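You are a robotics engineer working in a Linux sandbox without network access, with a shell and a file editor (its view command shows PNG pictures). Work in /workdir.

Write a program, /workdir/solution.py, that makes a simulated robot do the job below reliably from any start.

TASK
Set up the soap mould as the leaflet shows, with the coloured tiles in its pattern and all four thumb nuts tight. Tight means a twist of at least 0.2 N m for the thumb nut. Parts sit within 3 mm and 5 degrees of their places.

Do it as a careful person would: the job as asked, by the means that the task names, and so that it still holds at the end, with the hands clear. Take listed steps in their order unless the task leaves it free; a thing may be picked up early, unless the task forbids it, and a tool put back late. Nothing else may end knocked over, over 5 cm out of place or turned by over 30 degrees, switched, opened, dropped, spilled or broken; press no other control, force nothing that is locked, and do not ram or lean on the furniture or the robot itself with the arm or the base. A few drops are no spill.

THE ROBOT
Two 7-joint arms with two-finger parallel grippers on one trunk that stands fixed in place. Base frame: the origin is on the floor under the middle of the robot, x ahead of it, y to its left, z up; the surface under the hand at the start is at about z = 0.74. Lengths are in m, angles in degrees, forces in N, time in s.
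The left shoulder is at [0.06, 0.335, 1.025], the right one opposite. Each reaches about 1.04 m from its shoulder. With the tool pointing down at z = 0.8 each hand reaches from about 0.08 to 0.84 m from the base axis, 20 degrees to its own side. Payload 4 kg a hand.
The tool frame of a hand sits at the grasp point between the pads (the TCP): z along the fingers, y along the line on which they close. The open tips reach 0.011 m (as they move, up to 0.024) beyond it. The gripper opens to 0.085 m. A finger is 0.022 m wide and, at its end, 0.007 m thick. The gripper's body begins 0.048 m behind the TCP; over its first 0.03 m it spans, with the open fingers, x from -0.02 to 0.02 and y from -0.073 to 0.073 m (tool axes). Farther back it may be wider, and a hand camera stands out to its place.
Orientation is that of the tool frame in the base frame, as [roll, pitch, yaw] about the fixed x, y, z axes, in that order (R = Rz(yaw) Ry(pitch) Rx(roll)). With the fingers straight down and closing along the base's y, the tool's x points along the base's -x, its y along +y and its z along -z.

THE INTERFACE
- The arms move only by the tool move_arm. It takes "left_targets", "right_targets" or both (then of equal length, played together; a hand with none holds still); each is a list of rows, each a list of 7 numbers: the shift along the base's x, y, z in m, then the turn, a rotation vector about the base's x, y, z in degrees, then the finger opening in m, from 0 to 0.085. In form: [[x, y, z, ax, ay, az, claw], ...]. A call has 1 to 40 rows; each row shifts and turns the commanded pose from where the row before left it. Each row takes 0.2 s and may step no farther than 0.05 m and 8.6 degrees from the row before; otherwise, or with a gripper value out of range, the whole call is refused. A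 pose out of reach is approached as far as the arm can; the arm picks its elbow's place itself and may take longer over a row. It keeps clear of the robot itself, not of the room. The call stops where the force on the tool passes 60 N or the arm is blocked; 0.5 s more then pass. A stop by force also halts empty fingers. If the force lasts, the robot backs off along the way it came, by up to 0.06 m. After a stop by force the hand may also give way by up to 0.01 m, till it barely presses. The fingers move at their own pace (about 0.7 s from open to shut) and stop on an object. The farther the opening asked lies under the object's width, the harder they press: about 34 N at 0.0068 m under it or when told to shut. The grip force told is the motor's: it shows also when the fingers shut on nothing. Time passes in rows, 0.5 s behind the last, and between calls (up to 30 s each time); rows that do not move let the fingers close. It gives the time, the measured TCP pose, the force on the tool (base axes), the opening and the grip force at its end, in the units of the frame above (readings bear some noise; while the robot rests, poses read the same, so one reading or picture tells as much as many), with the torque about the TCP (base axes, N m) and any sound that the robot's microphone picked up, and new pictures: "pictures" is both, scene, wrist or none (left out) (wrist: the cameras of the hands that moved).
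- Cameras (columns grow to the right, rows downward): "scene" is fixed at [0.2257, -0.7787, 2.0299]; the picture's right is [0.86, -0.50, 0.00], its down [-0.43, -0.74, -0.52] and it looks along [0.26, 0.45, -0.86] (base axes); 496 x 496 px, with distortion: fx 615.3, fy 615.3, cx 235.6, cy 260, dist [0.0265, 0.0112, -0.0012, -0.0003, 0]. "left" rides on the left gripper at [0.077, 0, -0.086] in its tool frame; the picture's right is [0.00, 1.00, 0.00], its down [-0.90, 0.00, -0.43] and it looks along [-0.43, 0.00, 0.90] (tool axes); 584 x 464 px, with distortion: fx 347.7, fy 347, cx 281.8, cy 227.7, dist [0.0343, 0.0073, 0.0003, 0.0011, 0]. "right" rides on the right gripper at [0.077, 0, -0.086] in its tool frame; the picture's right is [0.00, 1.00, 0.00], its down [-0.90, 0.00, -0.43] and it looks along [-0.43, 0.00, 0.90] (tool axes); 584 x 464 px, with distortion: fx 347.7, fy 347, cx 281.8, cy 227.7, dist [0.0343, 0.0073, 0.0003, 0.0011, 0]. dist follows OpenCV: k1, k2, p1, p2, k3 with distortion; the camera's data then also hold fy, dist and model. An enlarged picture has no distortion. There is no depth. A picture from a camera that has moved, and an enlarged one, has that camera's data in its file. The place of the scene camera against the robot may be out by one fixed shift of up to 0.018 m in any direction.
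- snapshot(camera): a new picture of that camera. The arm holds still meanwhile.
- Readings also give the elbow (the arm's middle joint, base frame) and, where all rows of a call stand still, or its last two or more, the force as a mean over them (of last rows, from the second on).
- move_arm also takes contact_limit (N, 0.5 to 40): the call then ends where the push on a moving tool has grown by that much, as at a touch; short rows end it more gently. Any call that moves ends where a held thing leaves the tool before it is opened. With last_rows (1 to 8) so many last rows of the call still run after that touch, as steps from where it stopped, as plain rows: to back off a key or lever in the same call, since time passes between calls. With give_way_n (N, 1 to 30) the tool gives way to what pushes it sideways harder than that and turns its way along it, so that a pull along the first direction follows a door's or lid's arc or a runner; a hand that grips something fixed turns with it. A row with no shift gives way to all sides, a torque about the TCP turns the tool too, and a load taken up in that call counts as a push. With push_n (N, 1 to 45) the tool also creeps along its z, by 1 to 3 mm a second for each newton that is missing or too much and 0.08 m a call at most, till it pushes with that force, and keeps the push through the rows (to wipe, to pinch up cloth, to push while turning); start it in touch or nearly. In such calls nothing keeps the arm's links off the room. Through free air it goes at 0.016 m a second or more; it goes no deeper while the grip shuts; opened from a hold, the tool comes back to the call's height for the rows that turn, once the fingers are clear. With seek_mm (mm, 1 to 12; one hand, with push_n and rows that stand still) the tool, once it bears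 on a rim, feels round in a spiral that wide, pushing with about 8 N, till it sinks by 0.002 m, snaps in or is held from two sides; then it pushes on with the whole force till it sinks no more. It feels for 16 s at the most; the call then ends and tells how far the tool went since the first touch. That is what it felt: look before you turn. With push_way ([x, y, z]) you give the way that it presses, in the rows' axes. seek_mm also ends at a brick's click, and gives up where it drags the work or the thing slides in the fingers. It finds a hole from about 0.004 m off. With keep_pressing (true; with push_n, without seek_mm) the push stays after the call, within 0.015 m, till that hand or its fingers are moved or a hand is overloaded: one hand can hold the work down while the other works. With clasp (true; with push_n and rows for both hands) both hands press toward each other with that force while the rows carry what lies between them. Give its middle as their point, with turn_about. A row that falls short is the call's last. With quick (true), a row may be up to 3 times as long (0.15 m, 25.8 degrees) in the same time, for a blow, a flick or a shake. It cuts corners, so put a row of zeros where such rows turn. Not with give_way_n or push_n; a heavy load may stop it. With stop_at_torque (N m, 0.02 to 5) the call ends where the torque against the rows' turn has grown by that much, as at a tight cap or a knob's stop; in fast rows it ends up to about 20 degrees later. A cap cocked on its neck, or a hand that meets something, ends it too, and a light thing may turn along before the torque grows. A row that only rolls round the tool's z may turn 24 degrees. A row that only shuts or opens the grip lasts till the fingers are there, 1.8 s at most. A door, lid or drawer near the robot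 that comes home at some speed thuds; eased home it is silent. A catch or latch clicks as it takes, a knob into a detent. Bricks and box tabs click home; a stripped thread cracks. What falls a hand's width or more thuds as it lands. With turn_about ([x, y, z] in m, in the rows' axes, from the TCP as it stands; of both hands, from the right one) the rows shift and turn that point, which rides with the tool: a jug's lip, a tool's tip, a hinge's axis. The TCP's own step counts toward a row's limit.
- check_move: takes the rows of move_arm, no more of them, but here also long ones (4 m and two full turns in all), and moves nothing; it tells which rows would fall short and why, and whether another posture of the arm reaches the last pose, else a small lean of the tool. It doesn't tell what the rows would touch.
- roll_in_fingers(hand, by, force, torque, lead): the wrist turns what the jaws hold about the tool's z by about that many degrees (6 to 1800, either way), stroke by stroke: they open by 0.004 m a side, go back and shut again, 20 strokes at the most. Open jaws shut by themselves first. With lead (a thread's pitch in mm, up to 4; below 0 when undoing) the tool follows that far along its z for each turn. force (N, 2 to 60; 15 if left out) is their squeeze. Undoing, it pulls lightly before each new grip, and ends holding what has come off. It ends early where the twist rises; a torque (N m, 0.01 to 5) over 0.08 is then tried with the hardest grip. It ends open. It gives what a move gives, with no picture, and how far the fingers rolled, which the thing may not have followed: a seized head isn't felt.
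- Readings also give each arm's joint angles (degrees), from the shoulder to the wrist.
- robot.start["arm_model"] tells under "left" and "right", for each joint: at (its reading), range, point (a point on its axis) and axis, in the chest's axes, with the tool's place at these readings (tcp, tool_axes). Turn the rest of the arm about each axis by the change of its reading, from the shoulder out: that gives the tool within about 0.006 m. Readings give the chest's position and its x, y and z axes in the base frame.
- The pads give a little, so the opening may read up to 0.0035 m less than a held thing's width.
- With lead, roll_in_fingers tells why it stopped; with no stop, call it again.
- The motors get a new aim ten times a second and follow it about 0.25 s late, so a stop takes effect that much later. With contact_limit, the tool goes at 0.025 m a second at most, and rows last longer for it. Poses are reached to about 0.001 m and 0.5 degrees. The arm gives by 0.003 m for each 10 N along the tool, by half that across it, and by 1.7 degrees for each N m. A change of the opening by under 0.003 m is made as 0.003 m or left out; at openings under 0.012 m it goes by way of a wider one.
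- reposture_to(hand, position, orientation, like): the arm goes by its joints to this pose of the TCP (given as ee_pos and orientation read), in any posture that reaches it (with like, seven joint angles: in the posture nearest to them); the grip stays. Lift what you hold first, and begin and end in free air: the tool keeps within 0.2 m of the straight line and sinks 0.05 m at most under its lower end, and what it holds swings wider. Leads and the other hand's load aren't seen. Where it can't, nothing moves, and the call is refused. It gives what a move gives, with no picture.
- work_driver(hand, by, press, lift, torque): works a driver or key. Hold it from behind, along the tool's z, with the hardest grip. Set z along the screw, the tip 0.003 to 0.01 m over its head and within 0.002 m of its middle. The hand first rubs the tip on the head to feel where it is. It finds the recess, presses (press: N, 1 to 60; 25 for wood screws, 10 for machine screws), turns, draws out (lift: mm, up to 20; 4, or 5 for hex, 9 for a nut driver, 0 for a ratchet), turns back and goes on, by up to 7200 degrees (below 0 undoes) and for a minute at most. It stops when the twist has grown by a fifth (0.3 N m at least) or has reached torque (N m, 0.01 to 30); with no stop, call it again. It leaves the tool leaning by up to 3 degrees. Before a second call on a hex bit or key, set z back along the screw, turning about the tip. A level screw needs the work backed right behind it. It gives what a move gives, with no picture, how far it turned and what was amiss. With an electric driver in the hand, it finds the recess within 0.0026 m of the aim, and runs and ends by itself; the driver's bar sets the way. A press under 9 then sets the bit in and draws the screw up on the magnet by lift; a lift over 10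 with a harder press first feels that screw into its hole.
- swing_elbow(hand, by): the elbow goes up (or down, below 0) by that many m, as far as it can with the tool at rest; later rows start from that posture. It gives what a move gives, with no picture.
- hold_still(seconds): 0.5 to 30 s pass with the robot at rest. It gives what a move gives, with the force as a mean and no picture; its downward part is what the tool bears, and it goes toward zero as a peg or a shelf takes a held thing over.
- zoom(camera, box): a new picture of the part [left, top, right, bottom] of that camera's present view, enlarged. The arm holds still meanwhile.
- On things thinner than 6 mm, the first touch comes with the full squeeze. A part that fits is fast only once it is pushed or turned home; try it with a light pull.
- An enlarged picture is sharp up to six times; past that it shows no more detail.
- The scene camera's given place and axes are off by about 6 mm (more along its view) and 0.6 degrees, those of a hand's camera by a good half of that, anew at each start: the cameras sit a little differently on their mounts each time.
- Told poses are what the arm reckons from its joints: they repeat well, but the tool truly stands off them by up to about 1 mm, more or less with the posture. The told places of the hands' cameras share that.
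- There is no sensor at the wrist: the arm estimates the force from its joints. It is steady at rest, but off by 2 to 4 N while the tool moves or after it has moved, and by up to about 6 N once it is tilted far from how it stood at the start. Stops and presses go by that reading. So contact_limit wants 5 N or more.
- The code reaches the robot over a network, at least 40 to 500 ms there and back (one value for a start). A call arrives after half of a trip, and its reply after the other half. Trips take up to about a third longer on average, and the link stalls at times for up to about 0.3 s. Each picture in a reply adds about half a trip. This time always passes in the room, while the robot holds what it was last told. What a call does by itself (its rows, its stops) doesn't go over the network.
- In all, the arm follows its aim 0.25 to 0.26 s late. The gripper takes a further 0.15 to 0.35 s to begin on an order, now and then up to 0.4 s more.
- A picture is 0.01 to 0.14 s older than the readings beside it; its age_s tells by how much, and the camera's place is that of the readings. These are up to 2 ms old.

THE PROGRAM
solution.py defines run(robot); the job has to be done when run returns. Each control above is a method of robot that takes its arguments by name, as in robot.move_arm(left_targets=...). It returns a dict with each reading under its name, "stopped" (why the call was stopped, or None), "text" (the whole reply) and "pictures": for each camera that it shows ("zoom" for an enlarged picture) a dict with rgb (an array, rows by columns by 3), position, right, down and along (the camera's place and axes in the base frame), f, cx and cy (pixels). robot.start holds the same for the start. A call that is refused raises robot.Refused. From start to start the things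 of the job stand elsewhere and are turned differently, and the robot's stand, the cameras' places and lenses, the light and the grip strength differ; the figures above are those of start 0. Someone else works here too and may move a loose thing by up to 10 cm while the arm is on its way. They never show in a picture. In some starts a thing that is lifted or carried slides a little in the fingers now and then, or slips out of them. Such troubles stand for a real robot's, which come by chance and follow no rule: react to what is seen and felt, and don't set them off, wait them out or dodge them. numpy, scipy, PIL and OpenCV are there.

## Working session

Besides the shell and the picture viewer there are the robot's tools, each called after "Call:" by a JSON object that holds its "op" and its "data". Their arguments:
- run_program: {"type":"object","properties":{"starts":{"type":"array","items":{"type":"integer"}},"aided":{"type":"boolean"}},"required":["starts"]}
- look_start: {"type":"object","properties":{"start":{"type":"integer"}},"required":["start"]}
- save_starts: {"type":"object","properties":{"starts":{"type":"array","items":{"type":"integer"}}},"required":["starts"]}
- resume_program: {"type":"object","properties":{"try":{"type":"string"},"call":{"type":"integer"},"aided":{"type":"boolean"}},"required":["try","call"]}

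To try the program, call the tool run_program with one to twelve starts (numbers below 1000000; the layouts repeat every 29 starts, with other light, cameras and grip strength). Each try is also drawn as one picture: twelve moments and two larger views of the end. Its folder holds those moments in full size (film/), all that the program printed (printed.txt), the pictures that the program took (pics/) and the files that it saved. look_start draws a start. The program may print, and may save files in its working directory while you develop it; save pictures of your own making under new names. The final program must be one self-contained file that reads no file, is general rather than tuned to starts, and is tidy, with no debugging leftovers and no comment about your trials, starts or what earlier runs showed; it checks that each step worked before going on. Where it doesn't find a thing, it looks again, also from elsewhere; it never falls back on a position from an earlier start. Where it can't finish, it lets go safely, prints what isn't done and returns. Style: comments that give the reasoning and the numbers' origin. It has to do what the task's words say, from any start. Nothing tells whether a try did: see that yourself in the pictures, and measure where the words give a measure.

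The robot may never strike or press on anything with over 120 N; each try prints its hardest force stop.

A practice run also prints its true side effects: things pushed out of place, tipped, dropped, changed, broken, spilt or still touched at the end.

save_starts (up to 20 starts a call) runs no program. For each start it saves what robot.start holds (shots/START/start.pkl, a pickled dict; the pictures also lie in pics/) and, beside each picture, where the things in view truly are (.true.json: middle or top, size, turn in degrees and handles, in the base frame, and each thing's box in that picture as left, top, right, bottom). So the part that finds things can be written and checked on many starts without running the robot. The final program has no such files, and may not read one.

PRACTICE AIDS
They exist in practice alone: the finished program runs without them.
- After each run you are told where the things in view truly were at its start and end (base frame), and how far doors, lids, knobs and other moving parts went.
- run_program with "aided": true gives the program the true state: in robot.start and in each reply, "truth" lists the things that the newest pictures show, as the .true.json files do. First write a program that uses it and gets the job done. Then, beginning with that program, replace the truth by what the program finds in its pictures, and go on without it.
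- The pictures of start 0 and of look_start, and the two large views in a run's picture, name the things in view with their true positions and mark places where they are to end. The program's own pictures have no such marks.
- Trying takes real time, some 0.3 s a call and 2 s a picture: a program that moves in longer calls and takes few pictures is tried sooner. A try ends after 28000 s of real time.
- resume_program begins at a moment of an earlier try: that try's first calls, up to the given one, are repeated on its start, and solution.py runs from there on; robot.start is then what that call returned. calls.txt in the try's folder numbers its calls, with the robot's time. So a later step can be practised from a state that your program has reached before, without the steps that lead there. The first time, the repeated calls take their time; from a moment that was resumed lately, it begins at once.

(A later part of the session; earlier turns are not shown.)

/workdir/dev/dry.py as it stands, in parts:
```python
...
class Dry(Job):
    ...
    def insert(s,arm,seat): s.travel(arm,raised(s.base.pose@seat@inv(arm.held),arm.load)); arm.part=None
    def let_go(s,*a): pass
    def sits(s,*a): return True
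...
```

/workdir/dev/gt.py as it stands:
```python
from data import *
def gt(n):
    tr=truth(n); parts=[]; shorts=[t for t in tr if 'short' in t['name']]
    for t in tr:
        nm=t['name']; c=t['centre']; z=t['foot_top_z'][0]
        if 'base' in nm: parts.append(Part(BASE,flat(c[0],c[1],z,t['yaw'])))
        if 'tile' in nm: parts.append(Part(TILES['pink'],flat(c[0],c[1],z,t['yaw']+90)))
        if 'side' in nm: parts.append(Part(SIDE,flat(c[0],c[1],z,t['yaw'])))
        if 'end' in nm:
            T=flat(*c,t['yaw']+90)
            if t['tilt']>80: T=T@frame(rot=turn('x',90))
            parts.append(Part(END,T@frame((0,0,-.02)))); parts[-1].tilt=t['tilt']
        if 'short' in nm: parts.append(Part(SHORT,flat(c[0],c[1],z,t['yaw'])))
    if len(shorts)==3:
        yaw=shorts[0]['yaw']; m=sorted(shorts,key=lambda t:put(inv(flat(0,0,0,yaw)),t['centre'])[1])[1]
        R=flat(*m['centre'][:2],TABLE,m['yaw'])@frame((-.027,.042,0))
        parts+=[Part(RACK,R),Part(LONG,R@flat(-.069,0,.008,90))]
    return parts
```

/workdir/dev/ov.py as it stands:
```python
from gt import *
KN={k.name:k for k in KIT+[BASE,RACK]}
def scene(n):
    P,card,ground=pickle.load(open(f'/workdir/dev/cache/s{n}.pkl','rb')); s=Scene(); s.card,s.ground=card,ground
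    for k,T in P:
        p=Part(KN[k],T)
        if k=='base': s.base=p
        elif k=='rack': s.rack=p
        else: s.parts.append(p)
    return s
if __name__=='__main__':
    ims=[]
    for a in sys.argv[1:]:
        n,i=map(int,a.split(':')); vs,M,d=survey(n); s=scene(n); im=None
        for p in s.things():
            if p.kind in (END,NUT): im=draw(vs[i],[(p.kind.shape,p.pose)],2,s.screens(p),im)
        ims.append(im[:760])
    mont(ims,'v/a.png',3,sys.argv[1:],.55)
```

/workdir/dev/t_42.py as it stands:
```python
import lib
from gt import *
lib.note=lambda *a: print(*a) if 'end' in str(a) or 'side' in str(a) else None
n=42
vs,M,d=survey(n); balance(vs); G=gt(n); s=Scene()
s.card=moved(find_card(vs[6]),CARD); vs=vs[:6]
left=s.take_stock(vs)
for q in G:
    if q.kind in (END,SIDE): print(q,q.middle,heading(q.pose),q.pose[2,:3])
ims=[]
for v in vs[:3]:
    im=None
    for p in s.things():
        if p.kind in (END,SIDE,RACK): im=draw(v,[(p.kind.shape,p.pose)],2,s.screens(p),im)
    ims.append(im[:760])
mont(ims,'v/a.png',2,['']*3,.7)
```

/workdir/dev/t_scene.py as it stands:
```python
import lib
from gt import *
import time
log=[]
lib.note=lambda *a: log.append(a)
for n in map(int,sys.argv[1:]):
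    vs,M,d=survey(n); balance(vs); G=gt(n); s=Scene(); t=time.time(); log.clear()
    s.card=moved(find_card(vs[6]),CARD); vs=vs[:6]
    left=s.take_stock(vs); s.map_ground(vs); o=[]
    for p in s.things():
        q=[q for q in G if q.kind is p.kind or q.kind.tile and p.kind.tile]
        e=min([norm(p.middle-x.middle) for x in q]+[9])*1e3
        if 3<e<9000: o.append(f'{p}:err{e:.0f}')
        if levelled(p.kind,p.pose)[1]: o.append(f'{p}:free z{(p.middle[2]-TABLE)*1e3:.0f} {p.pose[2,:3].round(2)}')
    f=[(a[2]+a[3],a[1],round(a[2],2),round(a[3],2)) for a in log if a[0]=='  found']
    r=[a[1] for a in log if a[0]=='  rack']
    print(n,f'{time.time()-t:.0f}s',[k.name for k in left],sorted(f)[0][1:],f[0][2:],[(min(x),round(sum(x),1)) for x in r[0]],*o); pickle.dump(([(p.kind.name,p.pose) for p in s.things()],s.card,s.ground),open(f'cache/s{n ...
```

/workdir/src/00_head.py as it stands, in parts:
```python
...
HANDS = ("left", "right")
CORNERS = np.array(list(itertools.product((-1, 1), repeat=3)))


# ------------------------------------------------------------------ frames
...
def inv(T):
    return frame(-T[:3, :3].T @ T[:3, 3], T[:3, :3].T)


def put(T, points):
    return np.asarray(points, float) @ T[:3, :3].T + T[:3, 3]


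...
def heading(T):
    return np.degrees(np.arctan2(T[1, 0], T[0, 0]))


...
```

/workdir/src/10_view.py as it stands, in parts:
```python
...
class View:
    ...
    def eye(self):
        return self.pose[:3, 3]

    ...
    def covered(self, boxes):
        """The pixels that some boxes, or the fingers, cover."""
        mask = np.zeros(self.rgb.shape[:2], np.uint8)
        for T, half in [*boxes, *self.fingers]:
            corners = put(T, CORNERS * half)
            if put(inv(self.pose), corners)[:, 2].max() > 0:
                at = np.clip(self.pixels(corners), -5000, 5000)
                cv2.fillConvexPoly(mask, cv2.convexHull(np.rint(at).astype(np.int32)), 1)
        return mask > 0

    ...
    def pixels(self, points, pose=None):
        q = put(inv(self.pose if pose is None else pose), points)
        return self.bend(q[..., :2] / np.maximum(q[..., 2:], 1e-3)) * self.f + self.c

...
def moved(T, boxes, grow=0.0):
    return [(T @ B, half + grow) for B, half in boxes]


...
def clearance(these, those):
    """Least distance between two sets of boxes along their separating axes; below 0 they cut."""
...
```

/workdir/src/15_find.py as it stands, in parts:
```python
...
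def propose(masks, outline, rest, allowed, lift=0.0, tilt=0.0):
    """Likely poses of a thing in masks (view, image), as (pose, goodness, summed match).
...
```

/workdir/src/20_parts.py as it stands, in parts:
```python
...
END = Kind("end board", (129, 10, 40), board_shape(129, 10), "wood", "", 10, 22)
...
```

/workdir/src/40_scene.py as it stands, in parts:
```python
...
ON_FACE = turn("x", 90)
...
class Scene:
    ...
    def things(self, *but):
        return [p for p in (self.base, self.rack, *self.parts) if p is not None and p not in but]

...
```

View /workdir/dev/v/a.png

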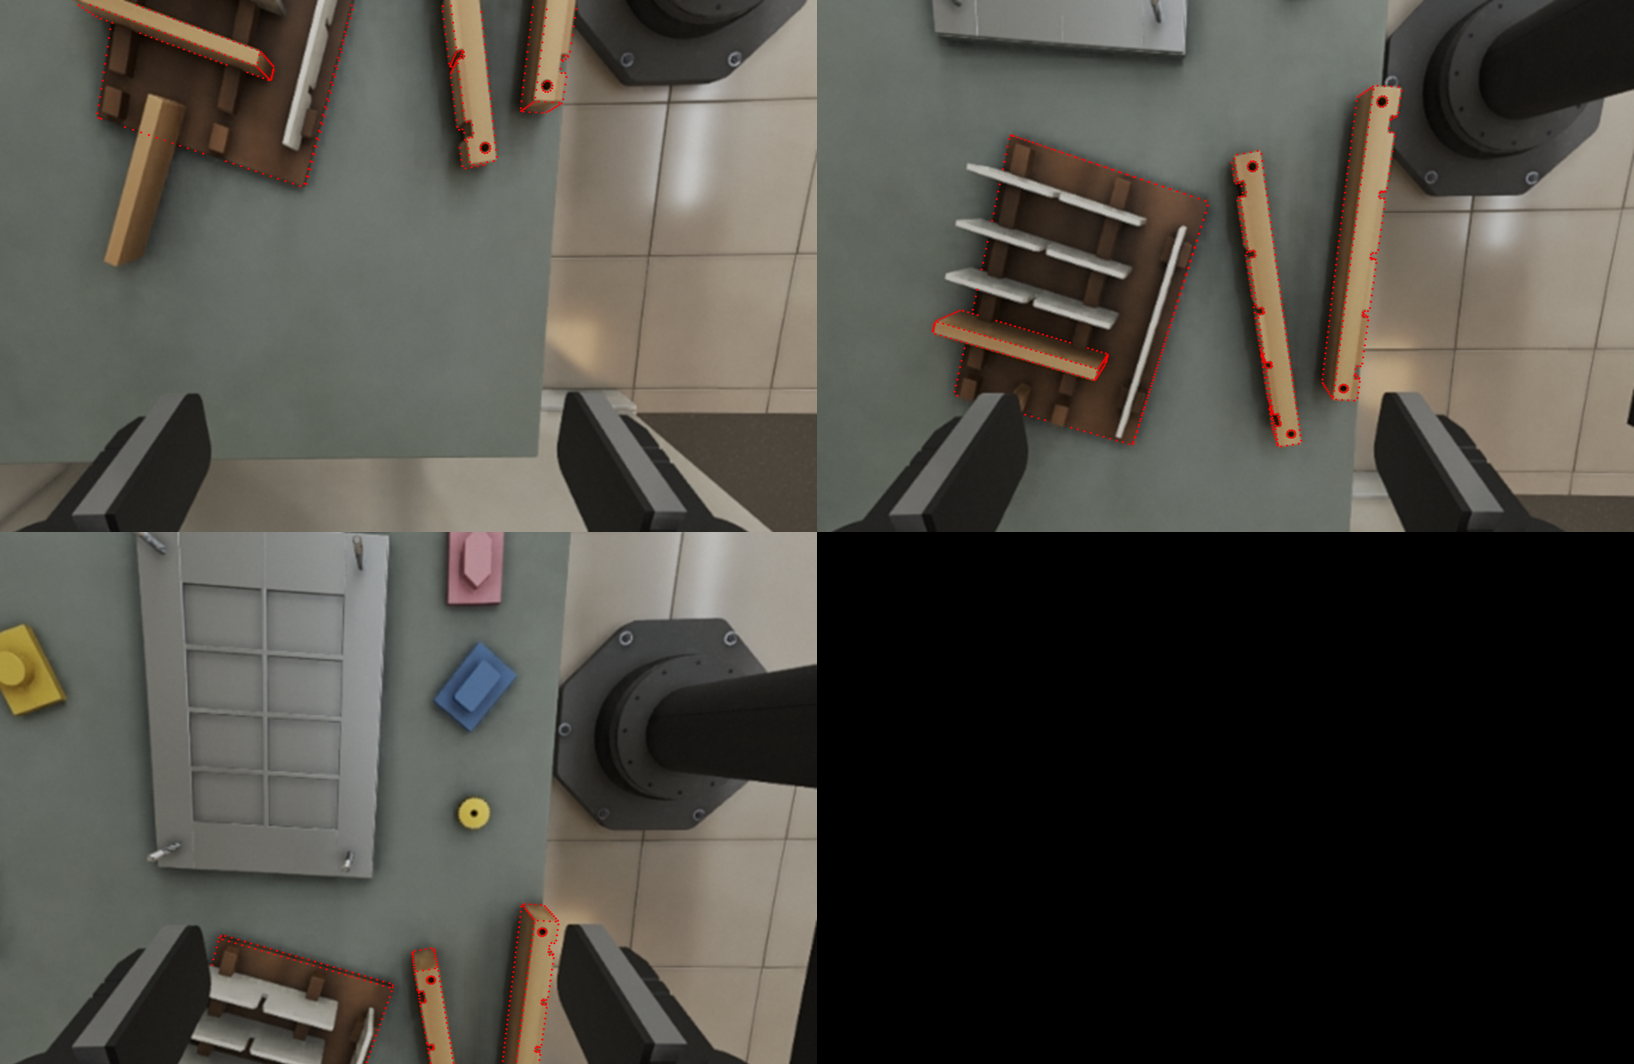

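```bash
cd /workdir/dev; export OMP_NUM_THREADS=1; cat >> t_42.py <<'E'
masks=s.masks(END,vs)
for rest,lift,tilt in [(np.eye(3), 0.008, 7), (ON_FACE, 0.018, 12)]:
    for T,g,t in propose(masks,END.outline,rest,lambda p:np.ones(len(p),bool),lift,tilt)[:4]:
        print(put(T,END.hull[0][:3,3]).round(3),round(heading(T)),round(g,2),round(t,1),round(clearance(moved(T,END.shape.boxes),[b for p in s.things(s.rack) for b in p.solids])*1e3,1))
cv2.imwrite('v/a.png',np.hstack([(m*127+128).astype(np.uint8) for v,m in masks[:2]]))
E
python t_42.py | tail -8
```

```text
[0.567 0.262 0.765] 99 0.69 13.7 -7.1
[ 0.607 -0.335  0.761] 158 0.16 10.1 -13.9
[ 0.635 -0.347  0.767] 160 0.17 9.4 -13.4
[0.762 0.403 0.764] 87 0.36 7.4 -13.2
[ 0.629 -0.348  0.749] 153 0.21 13.8 -10.4
[0.548 0.285 0.746] 99 0.35 13.5 -11.5
[0.552 0.258 0.765] 99 0.33 12.0 -21.9
[ 0.592 -0.322  0.764] 161 0.2 11.5 -4.6
```

View /workdir/dev/v/a.png

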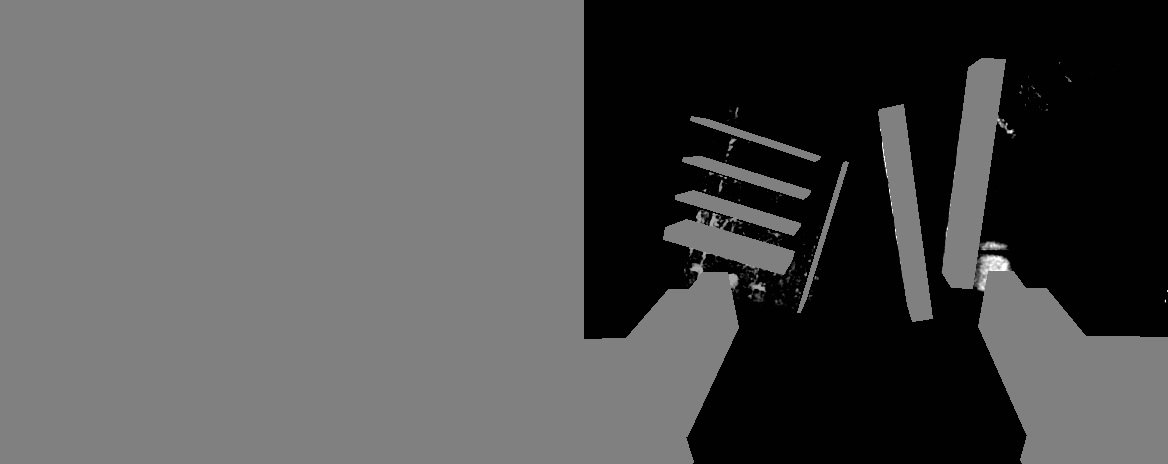

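```bash
cd /workdir; python - <<'E'
def sub(f,a,b,c=1):
    s=open(f).read(); assert s.count(a)>=1,(f,a); open(f,'w').write(s.replace(a,b,c))
sub('src/10_view.py','''            corners = put(T, CORNERS * half)
            if put(inv(self.pose), corners)[:, 2].max() > 0:
                at = np.clip(self.pixels(corners), -5000, 5000)
                cv2.fillConvexPoly(mask, cv2.convexHull(np.rint(at).astype(np.int32)), 1)
''','''            # Only the part of a box that lies in front of the camera counts.
            points = put(T, LATTICE * half)
            at = self.pixels(points[put(inv(self.pose), points)[:, 2] > 0.02])
            if len(at):
                cv2.fillConvexPoly(mask, cv2.convexHull(np.rint(at).astype(np.int32)), 1)
''')
sub('src/00_head.py','''CORNERS = np.array(list(itertools.product((-1, 1), repeat=3)))
''','''CORNERS = np.array(list(itertools.product((-1, 1), repeat=3)))
LATTICE = np.array(list(itertools.product(np.linspace(-1, 1, 5), repeat=3)))
''')
E
cd dev; export OMP_NUM_THREADS=1 OPENBLAS_NUM_THREADS=1; (python t_scene.py $(seq 29 40) > v/s1.txt 2>&1 &) ; time python t_scene.py $(seq 41 52) > v/s2.txt 2>&1; sleep 15; cat v/s1.txt v/s2.txt | sed 's/np.float64//g' | cut -c1-200
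```

```text
29 7s [] ('thumb nut', (0.77), 1.0) ((0.84), 0.95) [(0.95, 3.9), (0.77, 3.3)]
30 6s [] ('grooved side', (0.71), 0.96) ((0.9), 0.99) [(0.42, 2.3), (0.97, 3.9)]
31 6s [] ('rack', (0.69), 0.91) ((0.75), 0.96) [(0.9, 3.8), (0.32, 2.1)] green tile:err3
32 7s [] ('grooved side', (0.65), 0.99) ((0.9), 0.89) [(0.53, 2.6), (0.97, 3.9)]
33 6s [] ('thumb nut', (0.7), 1.0) ((0.83), 0.99) [(0.93, 3.9), (0.58, 2.8)] end board:free z26 [-0.1  -0.04  0.99]
34 6s [] ('grooved side', (0.69), 0.98) ((0.92), 0.96) [(0.56, 2.7), (0.88, 3.7)]
35 6s [] ('pink tile', (0.8), 0.86) ((0.8), 0.88) [(0.5, 2.7), (0.96, 3.9)] end board:err10
36 6s [] ('end board', (0.66), 0.99) ((0.91), 0.93) [(0.39, 2.1), (0.9, 3.8)]
37 6s [] ('rack', (0.61), 0.92) ((0.91), 0.97) [(0.97, 3.9), (0.56, 2.6)] end board:err9
38 6s [] ('thumb nut', (0.68), 1.0) ((0.89), 0.99) [(0.38, 2.2), (0.9, 3.8)]
39 6s [] ('rack', (0.75), 0.85) ((0.88), 0.99) [(0.97, 3.9), (0.52, 2.5)] end board:err3 end board:free z27 [-0.09  0.09  0.99]
40 6s [] ('grooved side', (0.69), 0.97) ((0.8), 0.96) [(0.48, 2.4), (0.95, 3.9)] end board:free z26 [-0.11 -0.03  0.99]
41 7s [] ('thumb nut', (0.49), 1.0) ((0.92), 0.99) [(0.98, 4.0), (0.59, 2.8)]
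42 6s [] ('grooved side', (0.65), 0.97) ((0.82), 0.98) [(0.68, 2.8), (0.87, 3.8)] end board:free z23 [-0.06 -0.02  1.  ]
43 6s [] ('yellow tile', (0.84), 0.91) ((0.92), 0.96) [(0.98, 3.9), (0.43, 2.6)] end board:free z19 [-0.01 -0.09  1.  ] end board:free z24 [-0.08 -0.09  0.99]
44 6s [] ('grooved side', (0.77), 0.95) ((0.87), 0.91) [(0.95, 3.9), (0.43, 2.3)] end board:err3 end board:free z17 [-0.06 -0.01  1.  ]
45 6s [] ('grooved side', (0.75), 0.97) ((0.89), 0.99) [(0.67, 3.0), (0.95, 3.8)]
46 6s [] ('grooved side', (0.64), 0.95) ((0.73), 0.97) [(0.54, 2.8), (0.9, 3.8)]
47 6s [] ('rack', (0.75), 0.95) ((0.91), 1.0) [(0.96, 3.9), (0.62, 2.8)]
48 7s [] ('rack', (0.75), 0.9) ((0.9), 1.0) [(0.73, 3.1), (0.98, 3.9)]
49 7s [] ('grooved side', (0.61), 0.95) ((0.89), 0.97) [(0.95, 3.9), (0.59, 2.8)]
50 6s [] ('rack', (0.69), 0.91) ((0.88), 0.98) [(0.97, 3.9), (0.28, 2.1)]
51 6s [] ('grooved side', (0.73), 0.97) ((0.81), 0.98) [(0.96, 3.9), (0.43, 2.4)] end board:err4
52 6s [] ('thumb nut', (0.74), 1.0) ((0.79), 0.99) [(0.96, 3.9), (0.47, 2.7)]
real	1m16.962s
user	1m15.931s
sys	0m0.320s
```

```bash
cd /workdir/dev; sed -i 's/    def let_go(s,\*a): pass/    set_on_stud=insert\n    def let_go(s,*a): pass\n    def confirm(s,*a): return True/' dry.py; export OMP_NUM_THREADS=1 OPENBLAS_NUM_THREADS=1; (python dry.py $(seq 29 40) > v/d1.txt 2>&1 &) ; time python dry.py $(seq 41 52) > v/d2.txt 2>&1; sleep 20; cat v/d1.txt v/d2.txt | sed -E 's/ (ye|bl|pi)[LR]( |$)/ /g; s/ (ye|bl|pi)[LR]( |$)/ /g; s/ (ye|bl|pi)[LR]( |$)/ /g' | cut -c1-330
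```

```text
29 5s 822 grR grR48>(0.54,-0.18) grR blR24 grL grL enL12 enL12 shL shL shL loL SLIDE0,-12 thR thR thR thR24>(0.48,-0.28) thR
30 4s 862 grL12 grR24*>(0.48,-0.12) grR blR12 yeR12 grL grR24 enL24 enL shL24 shL12 shL12 loL12 SLIDE-6,2 thR thR thR>(0.46,-0.12) thL thR
31 4s 734 grR grR yeR12 grL grR12 enL12 enL shL shL shL loL thR thR thR>(0.48,-0.12) thL thR
32 5s 815 grR grR12 grL grL enL enR24 shL shL shL loL thR thR thR thR>(0.48,-0.16) thL
33 4s 750 grR grR blR24*>(0.48,-0.12) yeR12 grL grL enL12 enL shL shL shL loL SLIDE-2,-2 thR thR thL thR
34 5s 923 grR grR grL grL enL enL shL shL shL loL thR>(0.48,-0.12) thL thR thR12>(0.48,-0.12) thL thR12>(0.48,-0.12) thR
35 4s 890 yeR12 grL piR24 piR24 grR24 blR>(0.54,-0.10) blL12 yeR>(0.54,-0.10) yeL12 grL SLIDE-10,-6 grL12 enL12 enLr>(0.50,0.12) enL shL shL shL loL thR thR thR>(0.52,-0.18) thL thR
36 4s 697 grR grR24 yeR12*>(0.38,-0.12) grL grL enL enL shL shL shL loL thR thR thR thR12>(0.38,-0.12) thR
37 5s 883 grR grL grL grL enL enL shL shL shL loL thR thL thR thR>(0.48,-0.12) thL
38 4s 956 grR24 piL24 grR24 blR24 yeR>(0.48,-0.12) yeL36 grL grR enL enL36 shL shL12 shL24 loL12 SLIDE-10,0 thR thR thR thL
39 5s 864 grL grR yeR12 grL grL enL enL shL shL shL loL thR thR thR>(0.48,-0.12) thL thR12>(0.48,-0.12) thL
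40 4s 668 grR piR12 grR12 grL grL enL12 enL12 shL shL shL loL thR thR thL thR12>(0.44,-0.12) thR
41 4s 727 grL grL grL grL enL enL shL shL shL loL thR thL thL thR
42 4s 892 grR12 piR12 grR24*>(0.52,-0.12) grR12 blR12 yeR36*>(0.52,-0.12) yeL12 grL grL>(0.52,0.22) grR36 enL24 enL24 shL12 shL12 shL12 loL12 SLIDE-6,2 thR thR thL thR
43 4s 722 grR grR grL grR12 enR enL shL shL shL loL thR thR thR thR
44 6s 885 grR piR12 grR grL grL enL enL*~ shL shL shL loL thL thR thR thR12>(0.48,-0.12) thR
45 6s 1078 yeR36>(0.48,-0.02) yeL24 grL piR12>(0.48,-0.18) piL12 grL36 blL12 yeR12 grL grL SLIDE-8,2 enL enL12*~ shL shL shL loL thL thR12>(0.48,-0.12) thL thR24>(0.48,-0.12) thL thR
46 8s 966 grL piL12 grR blR12 yeR24 grL grL enL enL12*>(0.44,0.12) enL*~>(0.48,-0.16) enL shL shL shL12 loL thR thR thR>(0.48,-0.16) thL thR
47 4s 781 grR piR24 piR36>(0.46,-0.08) grR grL grR enL24 enL shR12 shL12 shL loL thR thR thR thR
48 4s 883 grR piR12 piR36*>(0.52,-0.18) grR grR grL36 enL>(0.48,0.12) enR enL shR24 shL24 shL12 loL12 SLIDE-4,2 thR thR thL thR24>(0.48,-0.12) thR
49 6s 811 grR grL24 blR12 grL grL enL24 enL*~ shL shL shL loL SLIDE2,-12 thR thR thR thR24>(0.46,-0.14) thR
50 3s 702 grR grR grL grR12 enL12 enL shL12 shL shL loL thR thR thL thR
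51 4s 760 grR grR grL grR12 enL12 enL shL12 shL shL loL thR thR thR12>(0.48,-0.12) thL thR
52 4s 768 grR grR12 grL grL enL enL shL shL shL loL thR thR thR>(0.42,-0.12) thL thR
real	0m57.336s
user	0m56.826s
sys	0m0.061s
```

```bash
cd /workdir; dev/mk; df -h . | tail -1; du -sh runs
```

```text
/dev/vda        252G  3.8G   78G   5% /
2.3G	runs
```

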